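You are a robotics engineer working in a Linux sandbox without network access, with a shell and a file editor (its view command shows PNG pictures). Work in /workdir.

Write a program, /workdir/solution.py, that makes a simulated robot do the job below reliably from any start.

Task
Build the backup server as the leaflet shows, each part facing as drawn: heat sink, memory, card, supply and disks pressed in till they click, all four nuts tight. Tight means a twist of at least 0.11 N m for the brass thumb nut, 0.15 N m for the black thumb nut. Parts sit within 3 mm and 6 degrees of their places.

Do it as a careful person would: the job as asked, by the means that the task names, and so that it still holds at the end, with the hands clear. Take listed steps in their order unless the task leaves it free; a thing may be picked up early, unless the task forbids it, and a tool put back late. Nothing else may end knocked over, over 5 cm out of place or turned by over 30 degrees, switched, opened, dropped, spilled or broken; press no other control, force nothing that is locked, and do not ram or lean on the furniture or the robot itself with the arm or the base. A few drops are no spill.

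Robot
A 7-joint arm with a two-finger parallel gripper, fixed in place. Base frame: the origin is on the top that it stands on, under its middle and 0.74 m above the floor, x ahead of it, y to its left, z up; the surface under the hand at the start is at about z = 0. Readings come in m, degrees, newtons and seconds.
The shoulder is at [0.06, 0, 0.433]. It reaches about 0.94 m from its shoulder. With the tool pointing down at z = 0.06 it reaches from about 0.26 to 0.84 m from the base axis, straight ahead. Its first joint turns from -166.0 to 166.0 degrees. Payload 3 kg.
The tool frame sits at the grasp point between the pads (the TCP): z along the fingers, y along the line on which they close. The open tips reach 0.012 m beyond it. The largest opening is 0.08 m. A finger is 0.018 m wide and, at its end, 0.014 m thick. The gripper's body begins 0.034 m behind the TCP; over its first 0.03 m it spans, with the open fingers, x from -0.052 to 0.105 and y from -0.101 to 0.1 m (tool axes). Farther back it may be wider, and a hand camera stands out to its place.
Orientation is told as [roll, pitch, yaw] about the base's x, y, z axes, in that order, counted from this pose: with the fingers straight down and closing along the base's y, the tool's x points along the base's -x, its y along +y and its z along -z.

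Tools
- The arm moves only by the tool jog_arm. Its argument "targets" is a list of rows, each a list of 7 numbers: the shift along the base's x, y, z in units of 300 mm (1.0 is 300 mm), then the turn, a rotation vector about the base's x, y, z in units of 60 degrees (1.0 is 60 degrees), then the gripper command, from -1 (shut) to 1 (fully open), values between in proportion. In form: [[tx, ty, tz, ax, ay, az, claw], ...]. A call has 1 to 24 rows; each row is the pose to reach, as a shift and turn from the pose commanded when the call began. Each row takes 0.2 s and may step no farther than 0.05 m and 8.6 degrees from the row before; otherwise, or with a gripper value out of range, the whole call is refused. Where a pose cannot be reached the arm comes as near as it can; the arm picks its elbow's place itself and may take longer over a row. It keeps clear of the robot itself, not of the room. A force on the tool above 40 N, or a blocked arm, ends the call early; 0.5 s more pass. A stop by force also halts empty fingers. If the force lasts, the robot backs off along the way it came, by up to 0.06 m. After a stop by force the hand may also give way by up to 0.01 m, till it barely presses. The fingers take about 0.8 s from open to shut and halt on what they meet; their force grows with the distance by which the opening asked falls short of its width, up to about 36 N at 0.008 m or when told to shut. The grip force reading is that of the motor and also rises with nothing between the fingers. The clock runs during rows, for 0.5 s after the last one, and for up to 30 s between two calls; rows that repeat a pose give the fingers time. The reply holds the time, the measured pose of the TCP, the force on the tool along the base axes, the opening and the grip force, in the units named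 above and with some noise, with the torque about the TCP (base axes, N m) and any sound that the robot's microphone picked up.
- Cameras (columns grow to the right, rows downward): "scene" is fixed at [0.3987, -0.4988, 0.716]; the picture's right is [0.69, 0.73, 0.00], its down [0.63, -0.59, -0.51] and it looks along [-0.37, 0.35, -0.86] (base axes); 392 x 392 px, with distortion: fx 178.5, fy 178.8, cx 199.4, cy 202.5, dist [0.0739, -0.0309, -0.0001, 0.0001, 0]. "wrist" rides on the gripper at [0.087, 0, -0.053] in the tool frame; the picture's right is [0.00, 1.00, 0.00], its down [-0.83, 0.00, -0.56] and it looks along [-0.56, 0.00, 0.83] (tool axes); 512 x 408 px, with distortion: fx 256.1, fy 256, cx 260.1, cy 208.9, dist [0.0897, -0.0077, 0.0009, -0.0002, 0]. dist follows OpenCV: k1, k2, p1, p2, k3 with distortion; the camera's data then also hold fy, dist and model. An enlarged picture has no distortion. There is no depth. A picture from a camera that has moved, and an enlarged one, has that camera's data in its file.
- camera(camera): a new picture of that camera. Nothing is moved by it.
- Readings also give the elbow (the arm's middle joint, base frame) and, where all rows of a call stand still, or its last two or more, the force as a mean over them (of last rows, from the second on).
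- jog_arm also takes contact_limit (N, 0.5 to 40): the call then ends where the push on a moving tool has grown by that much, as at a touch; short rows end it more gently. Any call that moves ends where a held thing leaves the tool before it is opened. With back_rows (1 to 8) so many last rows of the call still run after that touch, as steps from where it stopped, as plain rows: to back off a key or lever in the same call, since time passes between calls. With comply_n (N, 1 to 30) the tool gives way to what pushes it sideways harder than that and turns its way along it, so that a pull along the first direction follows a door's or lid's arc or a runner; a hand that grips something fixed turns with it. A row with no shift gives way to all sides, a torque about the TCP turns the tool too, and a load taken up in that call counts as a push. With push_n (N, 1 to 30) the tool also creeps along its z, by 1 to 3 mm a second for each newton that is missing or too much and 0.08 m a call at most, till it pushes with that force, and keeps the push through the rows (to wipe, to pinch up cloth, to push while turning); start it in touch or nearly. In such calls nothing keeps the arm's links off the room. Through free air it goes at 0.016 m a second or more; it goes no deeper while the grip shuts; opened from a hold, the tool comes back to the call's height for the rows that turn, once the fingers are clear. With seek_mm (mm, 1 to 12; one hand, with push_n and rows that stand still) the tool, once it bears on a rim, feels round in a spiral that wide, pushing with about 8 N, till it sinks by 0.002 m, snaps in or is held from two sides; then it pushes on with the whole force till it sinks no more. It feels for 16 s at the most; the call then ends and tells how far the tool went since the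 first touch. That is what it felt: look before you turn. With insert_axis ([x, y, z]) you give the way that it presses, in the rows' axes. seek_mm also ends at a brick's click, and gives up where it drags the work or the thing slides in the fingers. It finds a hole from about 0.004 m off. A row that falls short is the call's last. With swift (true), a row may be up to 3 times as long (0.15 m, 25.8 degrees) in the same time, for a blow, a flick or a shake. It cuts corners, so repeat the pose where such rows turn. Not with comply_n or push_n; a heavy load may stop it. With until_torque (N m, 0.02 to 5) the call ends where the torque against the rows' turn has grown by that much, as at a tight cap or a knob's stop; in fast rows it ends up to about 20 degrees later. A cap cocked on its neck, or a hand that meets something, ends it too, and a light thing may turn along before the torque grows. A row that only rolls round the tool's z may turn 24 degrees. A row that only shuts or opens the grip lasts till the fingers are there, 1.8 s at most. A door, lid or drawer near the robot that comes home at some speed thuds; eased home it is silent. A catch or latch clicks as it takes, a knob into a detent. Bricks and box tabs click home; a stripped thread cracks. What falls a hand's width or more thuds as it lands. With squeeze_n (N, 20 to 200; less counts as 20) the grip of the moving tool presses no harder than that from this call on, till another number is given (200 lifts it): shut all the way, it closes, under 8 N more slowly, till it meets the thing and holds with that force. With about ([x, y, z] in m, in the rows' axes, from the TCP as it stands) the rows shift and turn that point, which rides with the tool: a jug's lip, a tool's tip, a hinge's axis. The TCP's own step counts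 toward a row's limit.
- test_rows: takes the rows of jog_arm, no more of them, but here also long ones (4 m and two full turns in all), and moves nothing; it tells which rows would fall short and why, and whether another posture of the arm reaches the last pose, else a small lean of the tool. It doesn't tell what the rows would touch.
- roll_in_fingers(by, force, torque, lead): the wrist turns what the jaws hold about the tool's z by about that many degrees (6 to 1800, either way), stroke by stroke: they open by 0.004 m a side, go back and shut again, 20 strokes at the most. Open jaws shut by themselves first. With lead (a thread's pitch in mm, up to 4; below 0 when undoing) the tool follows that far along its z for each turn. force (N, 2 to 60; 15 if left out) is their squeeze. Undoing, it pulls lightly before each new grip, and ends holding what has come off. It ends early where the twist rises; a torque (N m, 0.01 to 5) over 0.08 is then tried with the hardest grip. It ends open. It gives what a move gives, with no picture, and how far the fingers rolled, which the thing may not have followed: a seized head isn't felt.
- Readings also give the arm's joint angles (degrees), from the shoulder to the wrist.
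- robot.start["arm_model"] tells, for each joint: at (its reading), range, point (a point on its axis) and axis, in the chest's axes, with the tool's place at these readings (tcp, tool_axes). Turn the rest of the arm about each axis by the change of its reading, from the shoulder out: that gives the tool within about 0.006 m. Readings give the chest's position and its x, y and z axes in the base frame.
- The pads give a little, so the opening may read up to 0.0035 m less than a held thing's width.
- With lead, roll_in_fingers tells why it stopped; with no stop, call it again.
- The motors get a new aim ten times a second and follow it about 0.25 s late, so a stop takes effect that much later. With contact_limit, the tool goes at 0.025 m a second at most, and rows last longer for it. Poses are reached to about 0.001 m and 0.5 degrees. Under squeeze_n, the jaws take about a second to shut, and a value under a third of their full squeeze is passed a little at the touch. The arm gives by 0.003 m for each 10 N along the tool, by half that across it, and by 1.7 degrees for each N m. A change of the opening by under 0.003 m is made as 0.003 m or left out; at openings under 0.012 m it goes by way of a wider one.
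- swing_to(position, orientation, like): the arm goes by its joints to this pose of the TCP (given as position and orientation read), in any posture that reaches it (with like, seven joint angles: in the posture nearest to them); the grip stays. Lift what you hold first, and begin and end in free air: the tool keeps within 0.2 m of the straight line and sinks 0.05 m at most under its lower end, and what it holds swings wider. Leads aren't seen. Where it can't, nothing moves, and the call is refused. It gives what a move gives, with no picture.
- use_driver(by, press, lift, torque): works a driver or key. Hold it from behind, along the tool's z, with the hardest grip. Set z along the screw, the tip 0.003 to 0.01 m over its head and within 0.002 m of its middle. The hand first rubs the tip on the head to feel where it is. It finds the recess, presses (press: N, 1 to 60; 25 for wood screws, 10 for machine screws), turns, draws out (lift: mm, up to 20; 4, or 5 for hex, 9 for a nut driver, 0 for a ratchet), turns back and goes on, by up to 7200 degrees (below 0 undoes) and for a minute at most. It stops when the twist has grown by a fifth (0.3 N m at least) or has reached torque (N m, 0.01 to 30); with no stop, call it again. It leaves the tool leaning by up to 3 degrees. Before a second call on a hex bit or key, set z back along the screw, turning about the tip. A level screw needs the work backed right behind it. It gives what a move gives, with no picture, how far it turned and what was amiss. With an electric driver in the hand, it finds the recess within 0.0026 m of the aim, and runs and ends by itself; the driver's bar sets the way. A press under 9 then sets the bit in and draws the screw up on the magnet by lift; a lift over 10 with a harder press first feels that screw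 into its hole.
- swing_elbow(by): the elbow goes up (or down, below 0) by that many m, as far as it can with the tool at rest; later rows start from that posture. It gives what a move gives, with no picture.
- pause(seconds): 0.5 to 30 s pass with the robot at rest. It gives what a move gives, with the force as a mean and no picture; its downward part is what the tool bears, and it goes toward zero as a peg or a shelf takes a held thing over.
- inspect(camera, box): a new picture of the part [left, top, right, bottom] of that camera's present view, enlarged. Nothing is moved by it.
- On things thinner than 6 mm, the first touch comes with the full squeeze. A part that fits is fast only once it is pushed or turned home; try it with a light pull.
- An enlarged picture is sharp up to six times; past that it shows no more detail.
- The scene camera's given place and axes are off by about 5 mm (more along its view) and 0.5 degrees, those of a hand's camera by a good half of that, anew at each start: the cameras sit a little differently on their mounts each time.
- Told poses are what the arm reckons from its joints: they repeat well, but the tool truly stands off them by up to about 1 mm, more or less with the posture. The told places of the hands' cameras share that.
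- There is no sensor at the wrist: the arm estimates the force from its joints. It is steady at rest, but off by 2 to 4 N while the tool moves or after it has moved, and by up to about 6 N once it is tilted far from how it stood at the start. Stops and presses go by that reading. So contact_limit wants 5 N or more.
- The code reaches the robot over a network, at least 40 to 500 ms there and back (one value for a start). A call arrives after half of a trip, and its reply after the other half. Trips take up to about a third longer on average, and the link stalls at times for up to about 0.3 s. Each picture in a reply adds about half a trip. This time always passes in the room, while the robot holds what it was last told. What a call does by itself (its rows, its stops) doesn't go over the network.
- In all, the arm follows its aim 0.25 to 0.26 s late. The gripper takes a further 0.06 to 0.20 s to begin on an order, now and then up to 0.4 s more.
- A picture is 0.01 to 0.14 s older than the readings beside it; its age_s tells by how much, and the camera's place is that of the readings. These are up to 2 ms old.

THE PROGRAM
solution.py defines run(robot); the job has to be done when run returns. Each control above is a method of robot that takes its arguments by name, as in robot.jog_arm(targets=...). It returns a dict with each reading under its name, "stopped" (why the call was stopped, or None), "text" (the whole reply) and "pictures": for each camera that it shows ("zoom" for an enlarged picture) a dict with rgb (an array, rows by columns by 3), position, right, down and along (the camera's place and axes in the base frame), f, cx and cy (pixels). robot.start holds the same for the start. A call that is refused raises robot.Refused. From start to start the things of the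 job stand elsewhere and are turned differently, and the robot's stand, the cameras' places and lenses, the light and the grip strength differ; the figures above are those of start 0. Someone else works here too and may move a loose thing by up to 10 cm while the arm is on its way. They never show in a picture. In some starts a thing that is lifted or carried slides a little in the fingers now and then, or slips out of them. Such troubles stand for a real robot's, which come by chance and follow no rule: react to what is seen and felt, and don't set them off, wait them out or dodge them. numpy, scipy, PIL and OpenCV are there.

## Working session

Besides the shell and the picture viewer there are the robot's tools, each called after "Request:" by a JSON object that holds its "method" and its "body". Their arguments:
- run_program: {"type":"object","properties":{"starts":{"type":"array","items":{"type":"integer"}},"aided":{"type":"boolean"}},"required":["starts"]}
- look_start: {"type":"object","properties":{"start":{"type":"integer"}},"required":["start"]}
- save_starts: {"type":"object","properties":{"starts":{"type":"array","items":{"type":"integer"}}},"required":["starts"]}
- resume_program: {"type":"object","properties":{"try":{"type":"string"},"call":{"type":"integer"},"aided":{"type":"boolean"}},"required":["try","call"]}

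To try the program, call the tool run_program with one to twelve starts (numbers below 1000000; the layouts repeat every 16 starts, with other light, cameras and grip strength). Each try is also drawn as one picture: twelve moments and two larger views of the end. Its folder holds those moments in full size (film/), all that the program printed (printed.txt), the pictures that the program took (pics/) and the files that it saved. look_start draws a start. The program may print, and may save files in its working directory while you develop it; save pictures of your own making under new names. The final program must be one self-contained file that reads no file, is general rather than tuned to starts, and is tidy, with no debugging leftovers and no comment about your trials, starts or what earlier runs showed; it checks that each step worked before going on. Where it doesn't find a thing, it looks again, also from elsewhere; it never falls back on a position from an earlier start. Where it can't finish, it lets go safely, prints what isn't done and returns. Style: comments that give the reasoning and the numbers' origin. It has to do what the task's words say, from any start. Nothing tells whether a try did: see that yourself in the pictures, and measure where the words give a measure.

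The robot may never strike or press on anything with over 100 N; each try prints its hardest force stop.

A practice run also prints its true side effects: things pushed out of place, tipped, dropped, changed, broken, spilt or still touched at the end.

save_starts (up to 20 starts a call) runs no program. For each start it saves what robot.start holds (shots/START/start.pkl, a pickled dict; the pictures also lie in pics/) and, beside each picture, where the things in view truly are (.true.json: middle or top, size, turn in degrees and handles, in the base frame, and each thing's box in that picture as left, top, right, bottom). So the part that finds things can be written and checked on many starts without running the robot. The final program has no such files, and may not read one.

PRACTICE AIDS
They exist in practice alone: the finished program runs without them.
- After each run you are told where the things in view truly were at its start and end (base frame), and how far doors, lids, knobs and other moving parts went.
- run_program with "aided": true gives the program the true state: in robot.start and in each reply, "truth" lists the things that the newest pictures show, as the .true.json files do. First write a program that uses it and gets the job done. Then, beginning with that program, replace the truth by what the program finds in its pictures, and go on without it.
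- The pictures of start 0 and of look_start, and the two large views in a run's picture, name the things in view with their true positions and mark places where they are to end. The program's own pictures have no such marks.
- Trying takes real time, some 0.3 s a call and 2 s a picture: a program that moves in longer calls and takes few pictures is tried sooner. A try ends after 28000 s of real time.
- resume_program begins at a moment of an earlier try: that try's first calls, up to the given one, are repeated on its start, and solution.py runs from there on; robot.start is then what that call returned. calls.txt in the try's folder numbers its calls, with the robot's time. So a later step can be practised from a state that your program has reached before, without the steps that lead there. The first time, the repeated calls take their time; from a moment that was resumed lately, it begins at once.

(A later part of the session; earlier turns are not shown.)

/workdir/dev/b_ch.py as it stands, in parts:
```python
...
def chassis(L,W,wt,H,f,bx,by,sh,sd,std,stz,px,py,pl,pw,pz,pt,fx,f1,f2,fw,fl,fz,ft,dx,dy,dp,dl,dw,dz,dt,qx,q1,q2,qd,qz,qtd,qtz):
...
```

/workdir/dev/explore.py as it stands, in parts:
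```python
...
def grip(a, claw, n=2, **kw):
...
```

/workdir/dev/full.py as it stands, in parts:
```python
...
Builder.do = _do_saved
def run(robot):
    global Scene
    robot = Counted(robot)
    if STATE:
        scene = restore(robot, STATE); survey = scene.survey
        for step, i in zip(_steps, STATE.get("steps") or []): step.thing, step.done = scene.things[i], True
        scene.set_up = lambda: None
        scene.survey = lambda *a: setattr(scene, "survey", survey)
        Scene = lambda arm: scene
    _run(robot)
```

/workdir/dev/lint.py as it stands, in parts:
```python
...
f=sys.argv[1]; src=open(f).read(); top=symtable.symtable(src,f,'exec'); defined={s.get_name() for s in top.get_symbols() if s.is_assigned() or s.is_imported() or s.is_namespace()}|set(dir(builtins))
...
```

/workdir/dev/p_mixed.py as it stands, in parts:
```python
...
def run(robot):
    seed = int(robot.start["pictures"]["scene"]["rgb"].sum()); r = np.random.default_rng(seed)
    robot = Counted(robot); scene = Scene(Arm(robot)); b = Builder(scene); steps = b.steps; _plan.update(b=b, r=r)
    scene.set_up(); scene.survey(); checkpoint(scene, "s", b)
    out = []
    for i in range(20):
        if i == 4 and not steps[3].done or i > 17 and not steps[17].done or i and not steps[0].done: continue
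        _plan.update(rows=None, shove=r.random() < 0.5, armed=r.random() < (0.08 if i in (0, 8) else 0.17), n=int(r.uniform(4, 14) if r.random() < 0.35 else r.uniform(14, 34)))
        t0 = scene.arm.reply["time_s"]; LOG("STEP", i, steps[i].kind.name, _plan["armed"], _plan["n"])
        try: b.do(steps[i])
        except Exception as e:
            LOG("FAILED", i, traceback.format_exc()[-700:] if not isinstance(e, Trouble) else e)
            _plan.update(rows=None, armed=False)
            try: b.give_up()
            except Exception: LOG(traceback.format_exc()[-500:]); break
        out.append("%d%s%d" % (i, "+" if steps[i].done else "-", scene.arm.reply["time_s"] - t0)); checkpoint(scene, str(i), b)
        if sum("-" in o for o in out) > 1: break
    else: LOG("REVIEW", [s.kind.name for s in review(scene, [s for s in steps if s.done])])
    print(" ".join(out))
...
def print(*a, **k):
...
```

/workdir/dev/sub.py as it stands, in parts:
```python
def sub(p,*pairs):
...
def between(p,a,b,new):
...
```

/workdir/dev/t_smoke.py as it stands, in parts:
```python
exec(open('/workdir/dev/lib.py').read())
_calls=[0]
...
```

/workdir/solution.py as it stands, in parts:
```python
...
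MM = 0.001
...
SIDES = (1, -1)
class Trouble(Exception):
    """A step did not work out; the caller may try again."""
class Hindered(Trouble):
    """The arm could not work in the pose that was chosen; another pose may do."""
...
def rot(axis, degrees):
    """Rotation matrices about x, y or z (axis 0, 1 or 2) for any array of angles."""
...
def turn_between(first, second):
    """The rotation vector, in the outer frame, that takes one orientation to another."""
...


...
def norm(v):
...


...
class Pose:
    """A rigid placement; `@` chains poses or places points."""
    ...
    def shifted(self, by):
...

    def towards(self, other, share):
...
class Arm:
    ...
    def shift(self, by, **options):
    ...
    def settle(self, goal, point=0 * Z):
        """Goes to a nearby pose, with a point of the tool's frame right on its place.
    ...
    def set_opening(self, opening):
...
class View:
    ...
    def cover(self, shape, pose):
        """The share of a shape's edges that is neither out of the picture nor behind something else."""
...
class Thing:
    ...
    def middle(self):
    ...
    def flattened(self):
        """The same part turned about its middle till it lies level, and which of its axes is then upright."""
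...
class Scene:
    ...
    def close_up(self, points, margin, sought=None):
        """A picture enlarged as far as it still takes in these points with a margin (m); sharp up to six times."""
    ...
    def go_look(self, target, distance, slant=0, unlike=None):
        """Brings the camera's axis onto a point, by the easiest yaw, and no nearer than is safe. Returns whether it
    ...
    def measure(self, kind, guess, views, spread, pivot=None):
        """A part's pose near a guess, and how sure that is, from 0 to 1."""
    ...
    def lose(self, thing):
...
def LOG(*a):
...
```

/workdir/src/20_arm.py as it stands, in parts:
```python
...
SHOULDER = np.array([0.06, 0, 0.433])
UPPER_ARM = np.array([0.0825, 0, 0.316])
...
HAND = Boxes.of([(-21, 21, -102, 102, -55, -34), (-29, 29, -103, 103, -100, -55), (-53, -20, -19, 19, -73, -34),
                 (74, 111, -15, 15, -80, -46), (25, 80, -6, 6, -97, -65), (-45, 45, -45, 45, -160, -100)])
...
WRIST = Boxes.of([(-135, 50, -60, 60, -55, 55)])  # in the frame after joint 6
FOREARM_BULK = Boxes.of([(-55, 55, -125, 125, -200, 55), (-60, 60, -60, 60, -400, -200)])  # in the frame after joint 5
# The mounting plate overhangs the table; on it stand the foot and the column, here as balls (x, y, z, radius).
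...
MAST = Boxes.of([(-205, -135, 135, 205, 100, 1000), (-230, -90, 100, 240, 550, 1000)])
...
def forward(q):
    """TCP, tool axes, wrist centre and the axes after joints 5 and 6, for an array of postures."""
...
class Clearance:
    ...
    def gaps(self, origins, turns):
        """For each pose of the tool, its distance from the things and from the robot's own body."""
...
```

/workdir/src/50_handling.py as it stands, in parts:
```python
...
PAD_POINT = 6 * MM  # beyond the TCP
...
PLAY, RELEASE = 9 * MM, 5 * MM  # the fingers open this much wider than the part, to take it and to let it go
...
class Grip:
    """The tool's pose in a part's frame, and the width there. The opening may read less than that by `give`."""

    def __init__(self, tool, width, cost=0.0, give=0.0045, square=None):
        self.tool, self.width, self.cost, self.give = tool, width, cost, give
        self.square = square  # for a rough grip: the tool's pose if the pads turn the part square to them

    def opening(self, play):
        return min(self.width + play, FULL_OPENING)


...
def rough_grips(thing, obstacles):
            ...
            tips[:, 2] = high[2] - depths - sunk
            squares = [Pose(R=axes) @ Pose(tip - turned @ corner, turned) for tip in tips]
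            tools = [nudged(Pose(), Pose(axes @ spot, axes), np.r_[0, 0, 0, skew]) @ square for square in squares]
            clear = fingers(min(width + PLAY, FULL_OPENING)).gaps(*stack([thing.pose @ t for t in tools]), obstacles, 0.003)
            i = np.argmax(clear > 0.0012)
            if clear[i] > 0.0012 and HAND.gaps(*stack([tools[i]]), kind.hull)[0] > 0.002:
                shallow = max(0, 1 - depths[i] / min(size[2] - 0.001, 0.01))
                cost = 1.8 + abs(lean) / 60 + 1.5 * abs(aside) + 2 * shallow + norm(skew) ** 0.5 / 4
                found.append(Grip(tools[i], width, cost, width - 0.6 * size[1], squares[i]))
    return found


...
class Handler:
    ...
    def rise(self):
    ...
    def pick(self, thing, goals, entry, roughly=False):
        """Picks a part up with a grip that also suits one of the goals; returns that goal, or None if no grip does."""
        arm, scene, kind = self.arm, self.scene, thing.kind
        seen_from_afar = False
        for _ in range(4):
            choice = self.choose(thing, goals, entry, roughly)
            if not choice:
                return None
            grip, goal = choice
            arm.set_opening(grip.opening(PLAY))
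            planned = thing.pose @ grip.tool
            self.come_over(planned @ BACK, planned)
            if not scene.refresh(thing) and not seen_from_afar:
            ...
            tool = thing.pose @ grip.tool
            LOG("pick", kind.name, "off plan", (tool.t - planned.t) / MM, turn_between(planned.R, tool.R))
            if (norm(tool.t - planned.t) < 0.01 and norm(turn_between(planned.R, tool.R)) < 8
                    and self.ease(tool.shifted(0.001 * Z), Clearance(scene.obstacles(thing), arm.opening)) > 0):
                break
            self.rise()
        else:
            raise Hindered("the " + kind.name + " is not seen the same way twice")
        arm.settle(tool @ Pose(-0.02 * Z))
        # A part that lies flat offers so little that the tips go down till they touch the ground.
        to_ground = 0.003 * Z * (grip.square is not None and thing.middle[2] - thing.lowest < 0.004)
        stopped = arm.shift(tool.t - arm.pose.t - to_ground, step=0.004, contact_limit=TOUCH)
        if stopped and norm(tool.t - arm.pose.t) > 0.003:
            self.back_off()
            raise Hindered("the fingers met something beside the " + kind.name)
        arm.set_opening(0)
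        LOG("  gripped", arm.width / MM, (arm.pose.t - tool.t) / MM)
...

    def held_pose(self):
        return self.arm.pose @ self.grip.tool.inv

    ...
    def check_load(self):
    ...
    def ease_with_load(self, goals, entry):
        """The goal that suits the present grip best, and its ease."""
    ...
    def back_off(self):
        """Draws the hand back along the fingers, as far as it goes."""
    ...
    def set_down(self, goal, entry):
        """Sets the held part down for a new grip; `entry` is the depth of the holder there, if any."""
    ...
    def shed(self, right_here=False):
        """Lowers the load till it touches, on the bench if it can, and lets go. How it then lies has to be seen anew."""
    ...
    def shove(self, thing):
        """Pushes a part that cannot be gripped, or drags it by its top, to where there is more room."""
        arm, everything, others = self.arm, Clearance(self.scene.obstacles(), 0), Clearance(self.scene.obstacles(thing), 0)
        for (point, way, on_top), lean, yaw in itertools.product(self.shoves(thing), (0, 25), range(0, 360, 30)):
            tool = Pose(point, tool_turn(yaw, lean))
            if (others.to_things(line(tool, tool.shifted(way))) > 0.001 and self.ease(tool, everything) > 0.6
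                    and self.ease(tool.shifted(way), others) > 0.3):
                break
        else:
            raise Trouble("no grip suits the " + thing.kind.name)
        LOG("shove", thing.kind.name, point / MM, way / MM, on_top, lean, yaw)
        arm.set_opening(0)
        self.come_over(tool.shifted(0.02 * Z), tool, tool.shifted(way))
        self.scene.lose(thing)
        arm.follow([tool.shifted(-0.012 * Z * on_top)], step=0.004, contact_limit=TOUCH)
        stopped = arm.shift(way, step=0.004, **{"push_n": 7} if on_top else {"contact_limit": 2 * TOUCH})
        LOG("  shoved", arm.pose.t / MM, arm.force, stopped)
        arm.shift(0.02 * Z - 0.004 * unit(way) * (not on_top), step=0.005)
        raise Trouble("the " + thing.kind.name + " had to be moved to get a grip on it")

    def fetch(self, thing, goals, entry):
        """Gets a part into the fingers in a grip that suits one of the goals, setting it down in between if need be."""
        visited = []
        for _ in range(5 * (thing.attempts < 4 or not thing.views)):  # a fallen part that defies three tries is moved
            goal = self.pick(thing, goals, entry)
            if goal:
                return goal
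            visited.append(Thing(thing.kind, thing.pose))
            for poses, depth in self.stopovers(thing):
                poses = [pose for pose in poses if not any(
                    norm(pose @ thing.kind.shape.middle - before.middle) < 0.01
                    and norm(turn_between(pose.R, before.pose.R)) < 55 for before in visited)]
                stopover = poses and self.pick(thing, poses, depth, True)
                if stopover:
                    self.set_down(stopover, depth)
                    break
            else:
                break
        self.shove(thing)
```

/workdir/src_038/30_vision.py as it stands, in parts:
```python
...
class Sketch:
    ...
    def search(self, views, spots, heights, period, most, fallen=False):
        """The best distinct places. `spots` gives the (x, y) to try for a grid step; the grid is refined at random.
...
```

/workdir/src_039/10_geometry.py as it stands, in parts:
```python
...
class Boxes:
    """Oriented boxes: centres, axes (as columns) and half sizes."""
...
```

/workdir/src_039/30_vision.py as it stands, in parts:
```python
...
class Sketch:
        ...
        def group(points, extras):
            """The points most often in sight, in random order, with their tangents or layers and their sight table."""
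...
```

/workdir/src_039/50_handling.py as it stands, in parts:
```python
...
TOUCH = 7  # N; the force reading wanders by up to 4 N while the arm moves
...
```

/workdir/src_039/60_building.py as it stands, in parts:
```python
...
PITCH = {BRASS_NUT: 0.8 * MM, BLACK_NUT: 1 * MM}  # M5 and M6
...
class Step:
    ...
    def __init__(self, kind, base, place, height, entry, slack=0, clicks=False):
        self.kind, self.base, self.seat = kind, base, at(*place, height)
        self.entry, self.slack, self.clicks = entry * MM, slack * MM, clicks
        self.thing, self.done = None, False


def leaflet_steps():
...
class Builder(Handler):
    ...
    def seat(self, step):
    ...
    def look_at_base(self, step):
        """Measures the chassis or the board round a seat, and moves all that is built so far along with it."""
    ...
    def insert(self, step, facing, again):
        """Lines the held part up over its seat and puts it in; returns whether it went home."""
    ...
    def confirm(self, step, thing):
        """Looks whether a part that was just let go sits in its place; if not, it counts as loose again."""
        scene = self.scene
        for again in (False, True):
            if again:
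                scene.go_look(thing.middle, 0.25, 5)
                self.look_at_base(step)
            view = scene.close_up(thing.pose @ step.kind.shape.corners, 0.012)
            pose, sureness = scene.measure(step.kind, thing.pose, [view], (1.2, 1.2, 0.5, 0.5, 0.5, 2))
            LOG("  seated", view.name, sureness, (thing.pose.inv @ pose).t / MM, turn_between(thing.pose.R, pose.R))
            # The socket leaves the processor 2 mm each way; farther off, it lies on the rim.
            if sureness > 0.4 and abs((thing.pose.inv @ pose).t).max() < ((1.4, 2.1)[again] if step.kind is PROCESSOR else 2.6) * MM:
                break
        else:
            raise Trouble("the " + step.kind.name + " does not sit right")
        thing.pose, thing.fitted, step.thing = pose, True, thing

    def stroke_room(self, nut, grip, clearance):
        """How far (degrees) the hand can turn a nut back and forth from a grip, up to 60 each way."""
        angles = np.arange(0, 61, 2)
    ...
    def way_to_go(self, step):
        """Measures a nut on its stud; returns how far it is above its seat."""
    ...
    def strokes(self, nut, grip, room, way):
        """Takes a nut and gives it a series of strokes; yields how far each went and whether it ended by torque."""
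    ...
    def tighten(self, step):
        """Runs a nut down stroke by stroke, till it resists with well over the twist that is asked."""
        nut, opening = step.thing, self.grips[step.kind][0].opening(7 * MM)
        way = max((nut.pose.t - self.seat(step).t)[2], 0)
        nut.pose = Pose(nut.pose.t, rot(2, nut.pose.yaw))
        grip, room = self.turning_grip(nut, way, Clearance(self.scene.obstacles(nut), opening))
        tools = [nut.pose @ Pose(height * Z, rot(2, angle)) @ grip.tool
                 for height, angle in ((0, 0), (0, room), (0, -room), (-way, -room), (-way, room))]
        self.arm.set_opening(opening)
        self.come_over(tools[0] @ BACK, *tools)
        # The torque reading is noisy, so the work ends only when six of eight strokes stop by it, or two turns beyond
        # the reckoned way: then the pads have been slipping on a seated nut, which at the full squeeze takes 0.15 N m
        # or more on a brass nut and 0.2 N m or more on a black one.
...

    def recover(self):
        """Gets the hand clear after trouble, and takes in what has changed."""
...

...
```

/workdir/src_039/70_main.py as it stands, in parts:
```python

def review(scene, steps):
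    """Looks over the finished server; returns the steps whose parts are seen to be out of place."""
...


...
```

```bash
cd /workdir && cat > /tmp/e2.py <<'E'
import sys; sys.path.insert(0,'/workdir/dev')
from sub import *
sub('src/50_handling.py',
('''    """The tool's pose in a part's frame, and the width there. The opening may read less than that by `give`."""

    def __init__(self, tool, width, cost=0.0, give=0.0045, square=None):
        self.tool, self.width, self.cost, self.give = tool, width, cost, give
''', '''    """The tool's pose in a part's frame, and the width there."""

    def __init__(self, tool, width, cost=0.0, square=None):
        self.tool, self.width, self.cost = tool, width, cost
'''),
("Grip(tools[i], width, cost, width - 0.6 * size[1], squares[i])", "Grip(tools[i], width, cost, squares[i])"),
("""        arm, scene, kind = self.arm, self.scene, thing.kind
        seen_from_afar = False
""", """        arm, scene, kind = self.arm, self.scene, thing.kind
        seen_from_afar = False
"""),
)
between('src/50_handling.py', "        arm.settle(tool @ Pose(-0.02 * Z))", "    def held_pose(self):", '''        self.take(thing, grip)
        self.rise()
        return goal

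    def take(self, thing, grip):
        """Brings the open fingers round a part, shuts them and lifts it a little."""
        arm, tool, is_rough = self.arm, thing.pose @ grip.tool, grip.square is not None
        arm.settle(tool @ Pose(-0.02 * Z))
        # A part that lies flat offers so little that the tips go down till they touch the ground.
        to_ground = 0.003 * Z * (is_rough and thing.middle[2] - thing.lowest < 0.004)
        if arm.shift(tool.t - arm.pose.t - to_ground, step=0.004, contact_limit=TOUCH) and norm(tool.t - arm.pose.t) > 0.003:
            self.leave(thing, grip, "the fingers met something beside the ")
        arm.set_opening(0)
        LOG("  gripped", arm.width / MM, (arm.pose.t - tool.t) / MM)
        # The pads give by up to 3.5 mm. In a rough grip the part may turn, and be caught by any narrower spot.
        if not (0.002 if is_rough else grip.width - 0.0045) < arm.width < grip.width + 0.003:
            self.leave(thing, grip, "the fingers did not close on the ")
        self.bench = self.bench or thing.flattened()[0].pose
        self.held, self.taken, arm.has_lost_load = thing, thing.pose.inv @ arm.pose, False
        self.grip = Grip(self.taken, arm.width + 0.001 if is_rough else grip.width)
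        if arm.shift(0.025 * Z, step=0.005, **{"contact_limit": 2 * TOUCH} if is_rough else {}):
            self.shed(True)
            raise Hindered("the " + thing.kind.name + " does not come free")
        thing.level, thing.views = None, []
        self.check_load()
        if is_rough and not self.find_in_fingers(grip.tool.inv @ grip.square):
            self.shed(True)
            raise Hindered("the " + thing.kind.name + " is not seen in the fingers")

    def leave(self, thing, grip, reason):
        """Draws back from a part that is not as it seemed, and that therefore has to be found anew."""
        self.arm.set_opening(grip.opening(PLAY))
        self.back_off()
        self.scene.lose(thing)
        raise Hindered(reason + thing.kind.name)

    def find_in_fingers(self, squaring):
        """Measures a part in a rough grip, for the pads may have turned it square to them; returns whether it could."""
        kind, pads, tool = self.held.kind, self.taken @ Pose(PAD_POINT * Z), self.arm.pose
        view = self.scene.close_up(self.held_pose() @ kind.shape.corners, 0.018, self.held)
        guesses = [(0, tool @ (self.taken @ Pose().towards(squaring, share)).inv) for share in (0, 0.5, 1)]
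        # A small part may also have spun round between them, which is believed only if it fits clearly better.
        for yaw, slide in itertools.product(range(-90, 91, 30), (0, -0.005, 0.005)) if kind.shape.radius < 0.04 else ():
            point = tool @ (PAD_POINT * Z)
            guesses.append((0.06, Pose(point + slide * tool.R[:, 0], rot(2, yaw)) @ guesses[2][1].shifted(-point)))
        found = [self.scene.measure(kind, guess, [view], (1.5, 1.5, 1.5, 3, 3, 4), pads) for _, guess in guesses]
        pose, sureness = found[np.argmax([fitted[1] - doubt for fitted, (doubt, _) in zip(found, guesses)])]
        LOG("  rough", view.name, [round(float(f[1]), 2) for f in found], (self.held_pose().inv @ pose).t / MM, turn_between(self.held_pose().R, pose.R))
        if sureness > 0.4:
            self.grip.tool = self.taken = pose.inv @ tool
        return sureness > 0.3

''')
sub('src/50_handling.py',
('''        """Pushes a part that cannot be gripped, or drags it by its top, to where there is more room."""''',
 '''        """Pushes a part that cannot be gripped, or drags it by its top, to where there is more room, if it can."""'''),
("""        else:
            raise Trouble("no grip suits the " + thing.kind.name)
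""", """        else:
            return
"""),
("""        visited = []
        for _ in range(5 * (thing.attempts < 4 or not thing.views)):  # a fallen part that defies three tries is moved
""", """        if thing.views and thing.attempts % 4 == 0:  # a fallen part that has defied three tries is moved
            self.shove(thing)
        visited = []
        for _ in range(5):
"""),
("""                if stopover:
                    self.set_down(stopover, depth)
""", """                if stopover and self.ease_with_load([stopover], depth)[0] < 0:
                    raise Trouble("the " + thing.kind.name + " has turned in the fingers")
                if stopover:
                    self.set_down(stopover, depth)
"""),
("""                break
        self.shove(thing)
""", """                break
        self.shove(thing)
        self.scene.lose(thing)
        raise Trouble("no grip suits the " + thing.kind.name)
"""),
)
sub('src/60_building.py',
("        self.thing, self.done = None, False\n",
 "        self.thing, self.done = None, False\n        self.to_turn = 0  # for a nut on its stud: the degrees that it has yet to go, by reckoning\n"),
("""        scene = self.scene
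        for again in (False, True):
            if again:
                scene.go_look(thing.middle, 0.25, 5)
                self.look_at_base(step)
""", """        scene, on_seat = self.scene, self.seat(step).inv @ thing.pose
        for again in (False, True):
            if again:  # a catch that takes may jolt the whole chassis aside
                scene.go_look(thing.middle, 0.25, (5, 15))
                self.look_at_base(step)
                thing.pose = self.seat(step) @ on_seat
"""),
("""        thing.pose, thing.fitted, step.thing = pose, True, thing
""", """        thing.pose, thing.fitted, step.thing = pose, True, thing
        if step.kind in PITCH:
            step.to_turn = max(step.slack, (pose.t - self.seat(step).t)[2] - 0.0005) / PITCH[step.kind] * 360
"""),
)
between('src/60_building.py', "        # The torque reading is noisy, so the work", "    def recover(self):", '''        stops = []

        def is_tight():
            # The torque reading is noisy, so it is believed only once the whole thread has been run down, and when it
            # cuts six of eight strokes short. Failing that, the pads are left to slip on the seated nut for two turns,
            # which at the full squeeze takes 0.15 N m or more on a brass nut and 0.2 N m or more on a black one.
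            return step.to_turn < (-60 if sum(stops[-8:]) >= 6 else -720)

        while not is_tight():
            count = len(stops)
            with contextlib.closing(self.strokes(nut, grip, room, self.way_to_go(step))) as series:
                for stroke, by_torque in series:
                    step.to_turn -= max(stroke, 15)
                    stops.append(by_torque and stroke < 40)
                    if is_tight():
                        break
            if len(stops) == count:
                raise Hindered("the hand cannot turn about the " + nut.kind.name)
        way = self.way_to_go(step)
        if way > 0.001 and self.scene.go_look(nut.middle, 0.24, (35, 25)):  # a height shows best from the side
            way = self.way_to_go(step) - 0.0003
        if way > 0.001:
            step.to_turn = way / PITCH[nut.kind] * 360
            raise Trouble("the " + nut.kind.name + " is not down on its seat yet")
        self.rise()

    def review(self):
        """Looks over the finished server, one half at a time; returns the steps whose parts are not seen in place."""
        scene, wrong = self.scene, []
        for side in SIDES:
            steps = [step for step in self.steps if side * (scene.chassis.pose.inv @ step.thing.middle)[0] > 0]
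            scene.go_look(scene.chassis.pose @ (np.array([side * 75, 0, 50]) * MM), 0.27)
            self.look_at_base(steps[0])
            for step in steps:
                thing, shape = step.thing, step.kind.shape
                view = scene.close_up(thing.pose @ shape.corners, 0.012)
                if view.cover(shape, thing.pose) > 0.3:
                    pose, sureness = scene.measure(step.kind, thing.pose, [view], (1.5, 1.5, 1, 1, 1, 2))
                    LOG("  review", thing.kind.name, view.name, sureness, (pose.t - self.seat(step).t) / MM)
                    if sureness < 0.25 or norm(pose.t - self.seat(step).t) > 0.0045:
                        wrong.append(step)
        return wrong

''')
between('src/70_main.py', "def review(scene", "def run(robot)", "")
sub('src/70_main.py', ("review(scene, steps)", "builder.review()"))
sub('dev/p_mixed.py', ("[s.kind.name for s in review(scene, [s for s in steps if s.done])]", "all(s.done for s in steps) and [s.kind.name for s in b.review()]"))
E
python3 /tmp/e2.py && cat dev/full.py && dev/mk.sh dev/full.py && python3 dev/lint.py solution.py | grep -v ^unused; grep -n "give\b" src/*.py dev/t_*.py | head; grep -h "review" runs/039_start{19,21,22,28,31}/log.txt | awk '{print}' | cut -c1-90 | head -44
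```

```text
STOP = 99
_run, _do, _steps = run, Builder.do, leaflet_steps()
leaflet_steps = lambda: _steps
def _do_saved(self, step):
    i = _steps.index(step)
    if step.done: return
    if i >= STOP: raise Trouble("STOP")
    if i == 0 and not STATE: checkpoint(self.scene, "s", self)
    if STATE and self.bench is None and STATE.get("bench"): self.bench = Pose(*STATE["bench"])
    _do(self, step); checkpoint(self.scene, str(i), self)
Builder.do = _do_saved
def run(robot):
    global Scene
    robot = Counted(robot)
    if STATE:
        scene = restore(robot, STATE); survey = scene.survey
        for step, i in zip(_steps, STATE.get("steps") or []): step.thing, step.done = scene.things[i], True
        scene.set_up = lambda: None
        scene.survey = lambda *a: setattr(scene, "survey", survey)
        Scene = lambda arm: scene
    _run(robot)
built
once Y
src/30_vision.py:335:        # Thin walls give many parallel edges to lock on wrongly, so many starts compete and the worse half drops out.
src/50_handling.py:247:        # The pads give by up to 3.5 mm. In a rough grip the part may turn, and be caught by any narrower spot.
  review mainboard v192 0.76 [ 0.33  0.5  -0.34]
  review brass thumb nut v193 0.74 [-0.11  0.27 -0.04]
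  review brass thumb nut v194 0.66 [-0.15  0.88  0.53]
  review heat sink v195 0.82 [-0.04  0.73 -0.1 ]
  review memory module v196 0.69 [ 0.22  0.65 -0.24]
  review memory module v197 0.74 [ 0.15  0.66 -0.33]
  review card v198 0.74 [ 0.15  0.43 -0.79]
  review power supply v199 0.89 [-1.94  1.43 -0.14]
  review fan v200 0.92 [0.14 0.29 0.46]
  review fan v201 0.93 [0.35 0.77 0.53]
  review blue disk v202 0.66 [-0.84  2.05 -0.2 ]
  review orange disk v203 0.63 [-0.47  4.74 -0.66]
  review blue disk v204 0.76 [-1.47  0.75 -0.34]
  review blue disk v205 0.69 [-0.82 -0.31 -0.49]
  review orange disk v206 0.71 [-1.33  1.47  0.41]
  review blue disk v207 0.68 [-0.45  2.3  -0.09]
  review clamp bar v208 0.98 [0.   1.14 0.86]
  review black thumb nut v209 0.83 [-0.26  0.87  0.5 ]
  review black thumb nut v210 0.81 [-0.37  0.42  0.22]
  review mainboard v273 0.70 [ 0.15 -0.22 -0.6 ]
  review brass thumb nut v274 0.70 [-0.26 -0.77 -0.38]
  review heat sink v275 0.76 [ 0.05  0.25 -0.29]
  review memory module v276 0.68 [-0.08 -0.17  0.4 ]
  review memory module v277 0.67 [-0.03  0.25 -0.58]
  review card v278 0.70 [ 0.57 -0.86 -0.22]
  review power supply v279 0.89 [-0.54 -0.71 -0.57]
  review fan v280 0.78 [ 0.68 -0.72 -0.14]
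  review fan v281 0.75 [ 0.29 -0.57  0.18]
  review blue disk v282 0.59 [-0.75  1.42  0.53]
  review orange disk v283 0.61 [0.7  2.46 0.12]
  review blue disk v284 0.74 [-0.44  1.38  0.95]
  review blue disk v285 0.67 [1.45 0.98 0.89]
  review orange disk v286 0.68 [-0.5   0.81  0.53]
  review blue disk v287 0.64 [0.25 0.98 1.51]
  review clamp bar v288 0.93 [-0.01 -0.15  1.1 ]
  review black thumb nut v289 0.83 [-0.31  0.03 -0.13]
  review black thumb nut v290 0.79 [-0.22 -0.17  0.13]
  review mainboard v183 0.38 [-0.06 -1.36  0.12]
  review brass thumb nut v184 0.71 [-0.03 -1.47  0.5 ]
  review brass thumb nut v185 0.73 [-0.6  -0.82  1.1 ]
  review heat sink v186 0.78 [ 0.35 -0.38  0.54]
  review memory module v187 0.69 [-0.01 -1.39  0.32]
  review memory module v188 0.79 [-0.11 -1.06  0.03]
  review card v189 0.73 [-0.45 -1.61 -0.59]
```

```bash
cd /workdir && cat > /tmp/e3.py <<'E'
import sys; sys.path.insert(0,'/workdir/dev')
from sub import *
sub('src/60_building.py',
("""                    pose, sureness = scene.measure(step.kind, thing.pose, [view], (1.5, 1.5, 1, 1, 1, 2))
                    LOG("  review", thing.kind.name, view.name, sureness, (pose.t - self.seat(step).t) / MM)
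                    if sureness < 0.25 or norm(pose.t - self.seat(step).t) > 0.0045:
""", """                    pose, sureness = scene.measure(step.kind, thing.pose, [view], (1.5, 1.5, 1, 0.5, 0.5, 2))
                    miss = pose @ shape.middle - self.seat(step) @ shape.middle
                    LOG("  review", thing.kind.name, view.name, sureness, miss / MM)
                    if sureness < 0.25 or norm(miss) > 0.004:  # the 3 mm that are allowed, and the doubt of one picture
"""))
E
python3 /tmp/e3.py; cat dev/lib.py | head -40; cat > dev/t_mast.py <<'E'
import sys,re,glob; sys.path.insert(0,'/workdir/dev')
from lib import *
for f in sorted(glob.glob('/workdir/runs/039_*/trace.txt')):
    rows=[(int(l.split()[0]), l.split()[1], [float(x) for x in re.search(r' q \[([^\]]*)\]',l).group(1).split()], np.array(eval(re.search(r' F (\[[^\]]*\])',l).group(1)))) for l in open(f) if ' q [' in l]
    q=np.array([r[2] for r in rows]); tcp,R,w,f5,f6=forward(q)
    g=np.minimum(FOREARM_BULK.gaps(w,f5,MAST), WRIST.gaps(w,f6,MAST)); h=HAND.gaps(tcp,R,MAST)
    bad=np.flatnonzero(np.minimum(g,h)<0.012)
    print(f[-17:-10], len(q), [(rows[i][0], rows[i][1][:3], round(g[i]*1000), round(h[i]*1000), round(float(norm(rows[i][3])))) for i in bad][:14])
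E
OPENBLAS_NUM_THREADS=1 python3 dev/t_mast.py
```

```text
import glob, pickle, sys, time
for _f in sorted(glob.glob('/workdir/src/*.py')): exec(compile(open(_f).read(), _f, 'exec'))
np.set_printoptions(suppress=True, linewidth=200, precision=3)
def hand_screen(width):
    b=fingers(width); return Shape([(c,h+0.0015,False,None) for c,h in zip(b.centres,b.halves)])
def loadview(f, mount=Pose()):
    r=pickle.load(open(f,'rb')); p=r['pictures']; p=p.get('zoom') or p.get('wrist')
    v=View(p,mount); v.name=f.split('/')[-1][:-4]
    if 'tool' in r: v.tool=Pose(*r['tool']); v.screens=[(hand_screen(r['width_']),v.tool)]
    return v
def overlay(v, items, scale=1, gamma=0.7, n=1500):
    im=(255*(v.rgb[:,:,::-1]/255.)**gamma).astype(np.uint8)
    im=cv2.resize(im,None,fx=scale,fy=scale,interpolation=cv2.INTER_CUBIC)
    for shape,pose in items:
        pts,tg=along(*v.edge_samples(shape,pose,n))
        if not len(pts): continue
        px=v.project(pose@pts); o,s=v.nearest_edges(px,v.normals(pose@pts,tg@pose.R.T),4)
        good=(abs(o[:,8])<1.0)&(s[:,8]>0.3)
        for q,g in zip((px+0.5)*scale-0.5,good):
            cv2.circle(im,(int(round(q[0]*16)),int(round(q[1]*16))),10,(0,255,0) if g else (255,0,255),-1,cv2.LINE_AA,4)
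    cv2.putText(im,getattr(v,'name',''),(3,12),0,0.45,(0,255,255))
    return im
def tile(ims, cols, out='/tmp/m.png'):
    h=max(i.shape[0] for i in ims); w=max(i.shape[1] for i in ims); rows=-(-len(ims)//cols)
    W=np.zeros((rows*h,cols*w,3),np.uint8)
    for k,i in enumerate(ims): W[k//cols*h:k//cols*h+i.shape[0],k%cols*w:k%cols*w+i.shape[1]]=i
    cv2.imwrite(out,W)
import json
NAMES={'server chassis':CHASSIS,'mainboard':BOARD,'processor':PROCESSOR,'cooling fan':FAN,'clamp bar':BAR,'brass thumb nut':BRASS_NUT,'heat sink':HEAT_SINK,'memory module':MEMORY,'network card':CARD,'power supply':SUPPLY,'hard disk':DISKS['blue'],'black thumb nut':BLACK_NUT}
def truth(s):
    th={}
    for f in glob.glob(f'/workdir/shots/{s%16}/pics/*.true.json'):
        for t in json.load(open(f))['things']: th[(t['name'],tuple(t['centre']))]=t
    return list(th.values())
def rectify(v,pose,xr,yr,res):
    xs=np.arange(xr[0],xr[1],res); ys=np.arange(yr[1],yr[0],-res); P=np.stack([*np.meshgrid(xs,ys),np.zeros((len(ys),len(xs)))],-1)*MM
    return cv2.remap(np.ascontiguousarray(v.rgb[:,:,::-1]),v.project(pose@P).astype(np.float32),None,cv2.INTER_LINEAR)
def LOG(*a): print(*[("%.2f" % x if isinstance(x, float) else x) for x in a])
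BYNAME={k.name:k for k in KINDS+[CHASSIS]}
def unpack_fixture(x):
start18 1054 [(319, 'swi', -29, 40, 2), (320, 'swi', -75, 40, 2), (321, 'swi', -95, 40, 2), (322, 'swi', -99, 40, 3), (323, 'swi', -102, 40, 2), (324, 'swi', -101, 40, 2), (325, 'swi', -30, 40, 1), (356, 'swi', -5, 40, 1), (357, 'swi', -23, 40, 2), (358, 'swi', -44, 40, 2), (359, 'swi', -76, 40, 4), (360, 'swi', -87, 40, 3), (361, 'swi', -89, 40, 3), (362, 'swi', -94, 40, 3)]
start19 963 []
start20 968 [(510, 'swi', -38, 40, 3), (511, 'swi', -76, 40, 4), (512, 'swi', -34, 40, 2), (513, 'swi', 5, 40, 4), (529, 'jog', 12, 40, 2)]
start21 939 [(411, 'swi', -27, 40, 1), (412, 'swi', -76, 40, 0), (413, 'swi', -90, 40, 1), (414, 'swi', -94, 40, 1), (415, 'swi', -93, 40, 1), (416, 'swi', -20, 40, 1), (461, 'swi', -29, 31, 2), (462, 'swi', -60, -2, 2), (463, 'swi', -63, -8, 2), (464, 'swi', -68, -7, 2), (473, 'swi', -27, 21, 4), (474, 'swi', -43, 26, 1)]
start22 906 []
start23 1619 []
start25 1830 [(506, 'swi', -19, 40, 3), (507, 'swi', -73, 40, 1), (508, 'swi', -65, 40, 2), (509, 'swi', 9, 40, 2), (860, 'swi', 6, 40, 1), (861, 'swi', -59, 40, 3), (862, 'swi', -67, 40, 3), (863, 'swi', -68, 40, 3), (864, 'swi', -62, 40, 2), (865, 'swi', -73, 40, 2), (866, 'swi', -69, 40, 3), (867, 'swi', -63, 40, 3), (868, 'swi', -15, 40, 3), (869, 'swi', 3, 40, 4)]
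start26 895 []
start27 639 [(3313, 'swi', 2, 40, 2)]
start28 877 []
start30 1102 [(628, 'swi', -32, 40, 2), (629, 'swi', -20, 40, 4), (634, 'swi', -1, 40, 3), (648, 'jog', -12, 40, 3), (652, 'jog', 5, 40, 4), (659, 'jog', 5, 40, 4)]
start31 894 []
```

```bash
cd /workdir && cat > dev/t_mast.py <<'E'
import sys,re,glob; sys.path.insert(0,'/workdir/dev')
from lib import *
def one(b,i): return Boxes(b.centres[i:i+1],b.axes[i:i+1],b.halves[i:i+1])
for s,a,b in ((18,316,327),(18,354,372),(21,459,476),(30,626,662)):
    f='/workdir/runs/039_start%d/trace.txt'%s
    rows=[(int(l.split()[0]), l.split()[1], [float(x) for x in re.search(r' q \[([^\]]*)\]',l).group(1).split()], np.array(eval(re.search(r' F (\[[^\]]*\])',l).group(1))), l.split('|')[1][-70:].strip()) for l in open(f) if ' q [' in l]
    rows=[r for r in rows if a<=r[0]<=b]
    q=np.array([r[2] for r in rows]); tcp,R,w,f5,f6=forward(q)
    el=SHOULDER+rot(2,q[:,0])@rot(1,q[:,1])@rot(2,q[:,2])@UPPER_ARM
    print(s)
    for i,r in enumerate(rows):
        print(r[0],r[1][:3],q[i].astype(int),'tcp',(tcp[i]*1000).astype(int),'wr',(w[i]*1000).astype(int),'el',(el[i]*1000).astype(int),[round(one(FOREARM_BULK,j).gaps(w[i:i+1],f5[i:i+1],one(MAST,k))[0]*1000) for j in (0,1) for k in (0,1)],round(float(norm(r[3]))))
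E
OPENBLAS_NUM_THREADS=1 python3 dev/t_mast.py | sed -E 's/ +/ /g'
```

```text
18
316 swi [ 70 -4 12 154 -134 -13 -100] tcp [ 15 344 257] wr [104 320 462] el [ 63 60 753] [40, 40, 40, 40] 3
317 swi [ 53 -11 30 157 -100 -1 -93] tcp [ 36 408 289] wr [ 95 303 478] el [ 32 32 756] [40, 40, 40, 40] 1
318 swi [ 45 -18 40 158 -70 12 -81] tcp [ 90 437 321] wr [ 80 295 496] el [ -4 10 753] [40, 36, 40, 25] 2
319 swi [ 36 -24 51 160 -42 25 -69] tcp [143 405 317] wr [ 67 285 492] el [-43 4 742] [22, -23, 27, -29] 2
320 swi [ 27 -30 61 161 -13 38 -57] tcp [173 347 300] wr [ 62 281 484] el [-82 8 726] [-7, -55, -18, -75] 2
321 swi [ 23 -33 66 162 2 44 -51] tcp [170 314 282] wr [ 59 277 475] el [-101 13 716] [-9, -57, -38, -95] 2
322 swi [ 22 -34 67 162 4 44 -50] tcp [172 313 282] wr [ 59 277 474] el [-107 14 713] [-11, -55, -43, -99] 3
323 swi [ 21 -34 68 162 6 46 -49] tcp [170 304 277] wr [ 60 277 471] el [-108 17 712] [-10, -52, -45, -102] 2
324 swi [ 21 -34 68 162 7 47 -47] tcp [168 301 276] wr [ 60 277 471] el [-108 17 712] [-10, -52, -45, -101] 2
325 swi [ 46 -33 38 164 -3 47 -30] tcp [164 311 323] wr [ 75 253 522] el [-58 -49 733] [15, -30, 39, -17] 1
326 swi [ 69 -32 10 164 -10 48 -14] tcp [156 318 342] wr [102 240 546] el [ 11 -86 744] [40, 22, 40, 40] 1
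327 swi [ 91 -31 -18 166 -18 48 2] tcp [149 302 314] wr [134 228 526] el [ 87 -95 744] [40, 40, 40, 40] 2
18
354 swi [114 -8 -37 159 -78 11 74] tcp [ 91 409 266] wr [127 289 453] el [ 96 39 755] [40, 40, 40, 40] 2
355 swi [115 -17 -25 165 -49 27 87] tcp [ 45 365 271] wr [ 60 261 470] el [100 -4 757] [40, 37, 40, 40] 1
356 swi [115 -24 -16 170 -27 39 97] tcp [ 15 299 266] wr [ 23 227 479] el [104 -41 753] [22, -5, 40, 40] 1
357 swi [ 93 -30 7 170 -6 47 66] tcp [ 33 284 290] wr [ 20 220 505] el [ 54 -87 747] [23, -23, 40, 40] 2
358 swi [ 74 -37 26 171 11 56 38] tcp [ 49 255 295] wr [ 18 210 513] el [ -10 -115 729] [4, -44, 40, 16] 2
359 swi [ 55 -43 44 172 29 64 9] tcp [ 60 227 280] wr [ 22 209 501] el [ -85 -108 704] [-24, -76, 35, -21] 4
360 swi [ 51 -44 49 172 33 66 2] tcp [ 58 220 272] wr [ 20 211 494] el [-102 -101 697] [-34, -87, 23, -33] 3
361 swi [ 49 -45 50 172 35 66 -1] tcp [ 61 223 273] wr [ 23 212 494] el [-109 -98 693] [-36, -89, 22, -35] 3
362 swi [ 46 -46 53 172 37 68 -4] tcp [ 63 217 269] wr [ 24 213 490] el [-121 -92 688] [-41, -94, 14, -43] 3
363 swi [ 46 -47 54 172 38 68 -5] tcp [ 61 219 269] wr [ 20 212 490] el [-125 -96 683] [-45, -98, 11, -46] 3
364 swi [ 47 -47 53 172 38 69 -6] tcp [ 57 217 270] wr [ 20 212 492] el [-122 -99 684] [-44, -98, 14, -43] 2
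371 swi [ 47 -47 54 173 38 67 -12] tcp [ 62 215 265] wr [ 20 207 486] el [-123 -99 683] [-44, -97, 13, -44] 3
372 swi [ 48 -47 54 173 37 67 -13] tcp [ 61 213 265] wr [ 16 207 486] el [-122 -102 683] [-45, -96, 12, -43] 2
21
461 swi [ 58 -10 39 162 -155 -24 -84] tcp [-12 205 238] wr [ 26 278 447] el [ 20 34 755] [16, -29, 40, 26] 2
462 swi [ 49 -12 55 161 -155 -26 -87] tcp [-27 197 238] wr [ -8 277 447] el [ -3 29 751] [-15, -60, 40, -1] 2
463 swi [ 49 -11 57 161 -156 -26 -87] tcp [-32 190 235] wr [-18 275 442] el [ -2 33 751] [-18, -63, 40, -2] 2
464 swi [ 48 -13 58 162 -154 -26 -91] tcp [-29 187 234] wr [-16 269 443] el [-11 25 750] [-23, -68, 40, -8] 2
465 swi [ 26 -10 43 160 -124 -20 -89] tcp [ 66 309 254] wr [164 271 453] el [ 39 52 754] [40, 40, 40, 40] 2
466 swi [ 4 -7 28 159 -94 -13 -88] tcp [310 300 278] wr [311 157 452] el [ 91 40 755] [40, 40, 40, 40] 2
467 swi [-20 -5 15 157 -66 -7 -86] tcp [506 60 300] wr [366 -26 453] el [116 2 754] [40, 40, 40, 40] 3
468 swi [-31 -2 -11 156 -38 -1 -84] tcp [ 446 -270 289] wr [ 293 -210 442] el [111 -49 751] [40, 40, 40, 40] 2
469 swi [-45 0 -33 154 -5 5 -84] tcp [ 165 -469 278] wr [ 127 -317 440] el [ 77 -80 749] [40, 40, 40, 40] 1
470 swi [-87 2 -28 153 26 12 -84] tcp [-153 -407 251] wr [ -79 -299 434] el [ 25 -85 746] [40, 40, 40, 40] 3
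471 swi [-106 5 -45 151 54 19 -82] tcp [-342 -195 234] wr [-238 -166 432] el [-19 -66 742] [40, 40, 40, 40] 2
472 swi [-130 8 -58 150 84 24 -81] tcp [-377 79 230] wr [-283 46 431] el [-49 -21 739] [21, 19, 40, 25] 5
473 swi [-134 9 -63 150 92 26 -81] tcp [-361 143 231] wr [-272 99 432] el [-52 -11 739] [-11, -27, 20, -21] 4
474 swi [-136 9 -64 149 94 28 -80] tcp [-365 161 238] wr [-271 118 437] el [-52 -5 739] [-23, -43, 4, -37] 1
30
628 swi [ 77 11 37 123 145 -30 87] tcp [-44 471 326] wr [-116 436 537] el [ 39 132 730] [18, -32, 40, -7] 2
629 swi [ 85 12 24 126 118 -5 59] tcp [-39 560 316] wr [-81 441 502] el [ 38 141 726] [27, -20, 40, 5] 4
630 swi [ 95 14 8 128 96 20 27] tcp [-64 582 291] wr [-39 446 468] el [ 34 154 719] [40, 31, 40, 34] 2
631 swi [ 94 14 8 128 91 23 22] tcp [-66 583 292] wr [-32 448 468] el [ 37 154 719] [40, 40, 40, 40] 3
632 swi [101 9 -1 136 61 33 17] tcp [-65 516 272] wr [-12 412 464] el [ 36 128 732] [40, 40, 40, 24] 3
633 swi [115 3 -17 144 32 43 12] tcp [-38 428 254] wr [ 6 373 467] el [ 41 96 744] [40, 12, 40, 30] 3
634 swi [112 -3 -16 152 3 53 6] tcp [ 15 335 240] wr [ 25 332 465] el [ 57 66 752] [40, -1, 40, 40] 3
641 jog [109 -13 -23 167 -27 31 -46] tcp [ 75 320 231] wr [ 76 251 446] el [ 89 13 757] [40, 36, 40, 40] 3
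648 jog [112 8 -16 150 8 45 2] tcp [ 20 345 186] wr [ 23 344 411] el [ 35 122 734] [34, -12, 40, 40] 3
652 jog [107 1 -15 164 -24 20 -43] tcp [ 44 335 183] wr [ 50 266 398] el [ 55 87 747] [40, 5, 40, 40] 4
659 jog [107 1 -15 164 -24 20 -43] tcp [ 44 335 183] wr [ 50 266 398] el [ 55 87 747] [40, 5, 40, 40] 4
661 jog [ 98 24 2 160 13 -4 -146] tcp [ 19 342 92] wr [ 13 255 299] el [ 28 201 688] [21, 40, 40, 40] 3
```

```bash
cd /workdir && python3 - <<'E'
import sys; sys.path.insert(0,'/workdir/dev')
from sub import *
sub('src/20_arm.py',("(-55, 55, -125, 125, -200, 55), (-60, 60, -60, 60, -400, -200)","(-55, 55, -60, 130, -200, 55), (-60, 60, -60, 60, -400, -200)"))
E
cat > dev/t_mast.py <<'E'
import sys,re,glob; sys.path.insert(0,'/workdir/dev')
from lib import *
def one(b,i): return Boxes(b.centres[i:i+1],b.axes[i:i+1],b.halves[i:i+1])
for f in sorted(glob.glob('/workdir/runs/03[689]_*/trace.txt')):
    rows=[(int(l.split()[0]), l.split()[1], [float(x) for x in re.search(r' q \[([^\]]*)\]',l).group(1).split()], np.array(eval(re.search(r' F (\[[^\]]*\])',l).group(1))), l.split('|')[1][-70:].strip()) for l in open(f) if ' q [' in l]
    q=np.array([r[2] for r in rows]); tcp,R,w,f5,f6=forward(q)
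    g=np.minimum(FOREARM_BULK.gaps(w,f5,MAST), WRIST.gaps(w,f6,MAST))
    print(f[14:-10], 'jogs', [(r[0],round(x*1000)) for r,x in zip(rows,g) if x<0.012 and r[1][0]=='j'], 'swings', sum(x<0.012 and r[1][0]=='s' for r,x in zip(rows,g)))
    for i,r in enumerate(rows):
        if g[i]<0.039 and norm(r[3])>7 or r[1][0]=='s' and norm(r[3])>9: print('   ',r[0],r[1][:3],q[i].astype(int),'wr',(w[i]*1000).astype(int),[round(one(FOREARM_BULK,j).gaps(w[i:i+1],f5[i:i+1],one(MAST,k))[0]*1000) for j in (0,1) for k in (0,1)],round(float(norm(r[3]))))
E
OPENBLAS_NUM_THREADS=1 python3 dev/t_mast.py | sed -E 's/ +/ /g' | cut -c1-200
```

```text
036_start0 jogs [] swings 0
036_start1 jogs [] swings 0
036_start13 jogs [(149, -89), (1615, 7), (1622, 5)] swings 0
036_start2 jogs [] swings 264
036_start4 jogs [] swings 10
036_start7 jogs [] swings 10
036_start8 jogs [] swings 0
036_start9 jogs [] swings 0
038_start10 jogs [] swings 0
038_start11 jogs [] swings 0
038_start12 jogs [(1049, 3)] swings 3
038_start14 jogs [(259, -17), (1162, -51)] swings 45
038_start15 jogs [] swings 0
038_start3 jogs [(375, -4), (507, -5), (514, -70)] swings 5
038_start5 jogs [] swings 2
038_start6 jogs [(939, -14), (1329, -72), (1800, -69)] swings 7
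039_start18 jogs [] swings 32
039_start19 jogs [] swings 0
039_start20 jogs [(529, 12)] swings 4
039_start21 jogs [] swings 11
039_start22 jogs [] swings 0
039_start23 jogs [] swings 0
039_start25 jogs [(3611, -42), (3659, -78), (3797, -42), (3914, -20)] swings 52
039_start26 jogs [] swings 0
039_start27 jogs [] swings 1
039_start28 jogs [] swings 0
039_start30 jogs [(648, -17), (652, 1), (659, 1), (663, 11)] swings 3
039_start31 jogs [] swings 0
```

```bash
cd /workdir && grep -E "^(3611|3659|3797|3914) " runs/039_start25/trace.txt | sed -E 's/ +/ /g' | cut -c1-330; grep -hE "^(149|1615) " runs/036_start13/trace.txt | sed -E 's/ +/ /g' | cut -c1-330;  grep -E "^(375|514) " runs/038_start3/trace.txt | sed -E 's/ +/ /g' | cut -c1-330; grep -c "" runs/039_start25/trace.txt; grep -hE "swing_to.*(stopped|blocked|touch|lean)" runs/039_*/trace.txt | sed -E 's/ +/ /g' | cut -c1-380 | head -8
```

```text
3611 jog_arm 19 {} t 3807.0 [ 58.2 285.5 231.7] [-0.1, 9.2, -3.4] F [0.0, 3.0, 0.3] T [-0.33, 0.07, 0.19] w 0.0 25.9 q [ 59 -23 38 174 47 32 56] | roll: [70.0, -260.0] / stops so far: 3, the hardest at 51 N
3659 jog_arm 2 {} t 3864.0 [-142. 430.4 317.4] [-33.0, -17.0, 176.2] F [-0.7, -1.1, -4.3] T [0.38, 0.16, -0.04] w 0.0 26.5 q [ 58 -8 54 161 -18 -14 -38] | mean force: [-0.55, -1.09, -4.46] / roll: [0.0, -160.0] / stops so far: 4, the hardest at 51 N
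3797 jog_arm 19 {} t 3979.9 [ 57.7 285. 231.5] [0.0, 9.1, -3.3] F [1.0, -0.7, 0.5] T [0.12, 0.19, 0.21] w 0.0 26.7 q [ 59 -23 38 174 47 32 56] | roll: [70.0, -260.0] / stops so far: 4, the hardest at 51 N
3914 jog_arm 11 {} t 4121.1 [-16.1 164.5 238.7] [0.0, 29.0, 126.9] F [-0.7, -2.3, -0.5] T [0.08, -0.11, 0.11] w 0.0 26.5 q [156 -33 -48 174 -30 65 14] | roll: [0.0, -220.0] / stops so far: 4, the hardest at 51 N
149 jog_arm 11 {} t 127.9 [ 4.2 226.7 265.8] [-0.2, 34.2, 88.8] F [0.2, 1.5, -3.2] T [-0.07, 0.07, -0.09] w 0.0 26.8 q [ 48 -26 55 161 25 73 -10] | mean force: [-0.27, 1.97, -2.84] / roll: [0.0, -210.0]
1615 jog_arm 9 {} t 2635.0 [242.6 408.2 186.6] [0.2, 38.6, 117.3] F [-0.7, 3.9, -0.6] T [-0.42, -0.12, -0.2] w 0.0331 0.1 q [-49 -40 125 127 8 59 -50] | mean force: [-0.47, 3.85, -0.23] / roll: [0.0, -180.0]
375 jog_arm 5 {} t 559.0 [230.3 147.6 238.3] [0.0, 22.1, 32.4] F [1.1, 0.5, 0.9] T [-0.14, 0.04, 0.04] w 0.0 24.0 q [ -8 -33 57 170 35 60 -20] | mean force: [0.83, 0.72, 0.41] / roll: [0.0, -210.0]
514 jog_arm 19 {} t 757.9 [208. 234.5 230. ] [-0.1, 9.2, 129.2] F [-0.9, 0.7, 1.9] T [-0.15, -0.23, -0.12] w 0.0 24.1 q [ 14 -32 64 174 40 34 -92] | roll: [30.0, -110.0]
4453
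801 swing_to 0 {} t 1345.8 [419.6 194.6 155.7] [14.8, -6.0, -2.8] F [2.3, 0.6, 0.3] T [-0.07, 0.29, -0.12] w 0.0 31.3 q [-13 20 42 158 28 -7 -1] | heard: thud / stopped: the held thing left the tool; the commanded pose is now the measured one
1020 swing_to 0 {} t 1609.5 [328.2 370.1 143.8] [-9.0, 17.4, -159.2] F [0.4, 0.2, 0.5] T [0.18, 0.12, 0.1] w 0.0 26.6 q [ 70 27 -5 131 129 -5 94] | heard: thud / stopped: the held thing left the tool; the commanded pose is now the measured one
1715 swing_to 0 {} t 1963.4 [313.5 296.3 185.9] [8.8, -24.4, 49.4] F [-1.3, -0.1, -1.9] T [0.24, -0.11, -0.12] w 0.0 26.5 q [ 15 15 23 168 -20 -24 5] | heard: thud / stopped: the held thing left the tool; the commanded pose is now the measured one
3657 swing_to 0 {} t 3862.0 [-141.9 430.4 317.3] [-33.0, -17.1, 176.1] F [-1.4, -1.3, -3.9] T [0.39, 0.07, -0.23] w 0.0 26.4 q [ 58 -8 54 161 -18 -14 -38] | the forearm leant on something, up to 11 N / stops so far: 3, the hardest at 51 N
3658 swing_to 0 {} t 3862.9 [-142. 430.4 317.4] [-33.1, -17.0, 176.2] F [-0.4, -1.2, -4.4] T [0.39, 0.19, -0.02] w 0.0 26.4 q [ 58 -8 54 161 -18 -14 -38] | stops so far: 4, the hardest at 51 N / stopped: the arm was blocked (forearm on the robot's body); the commanded pose is now the measured one
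```

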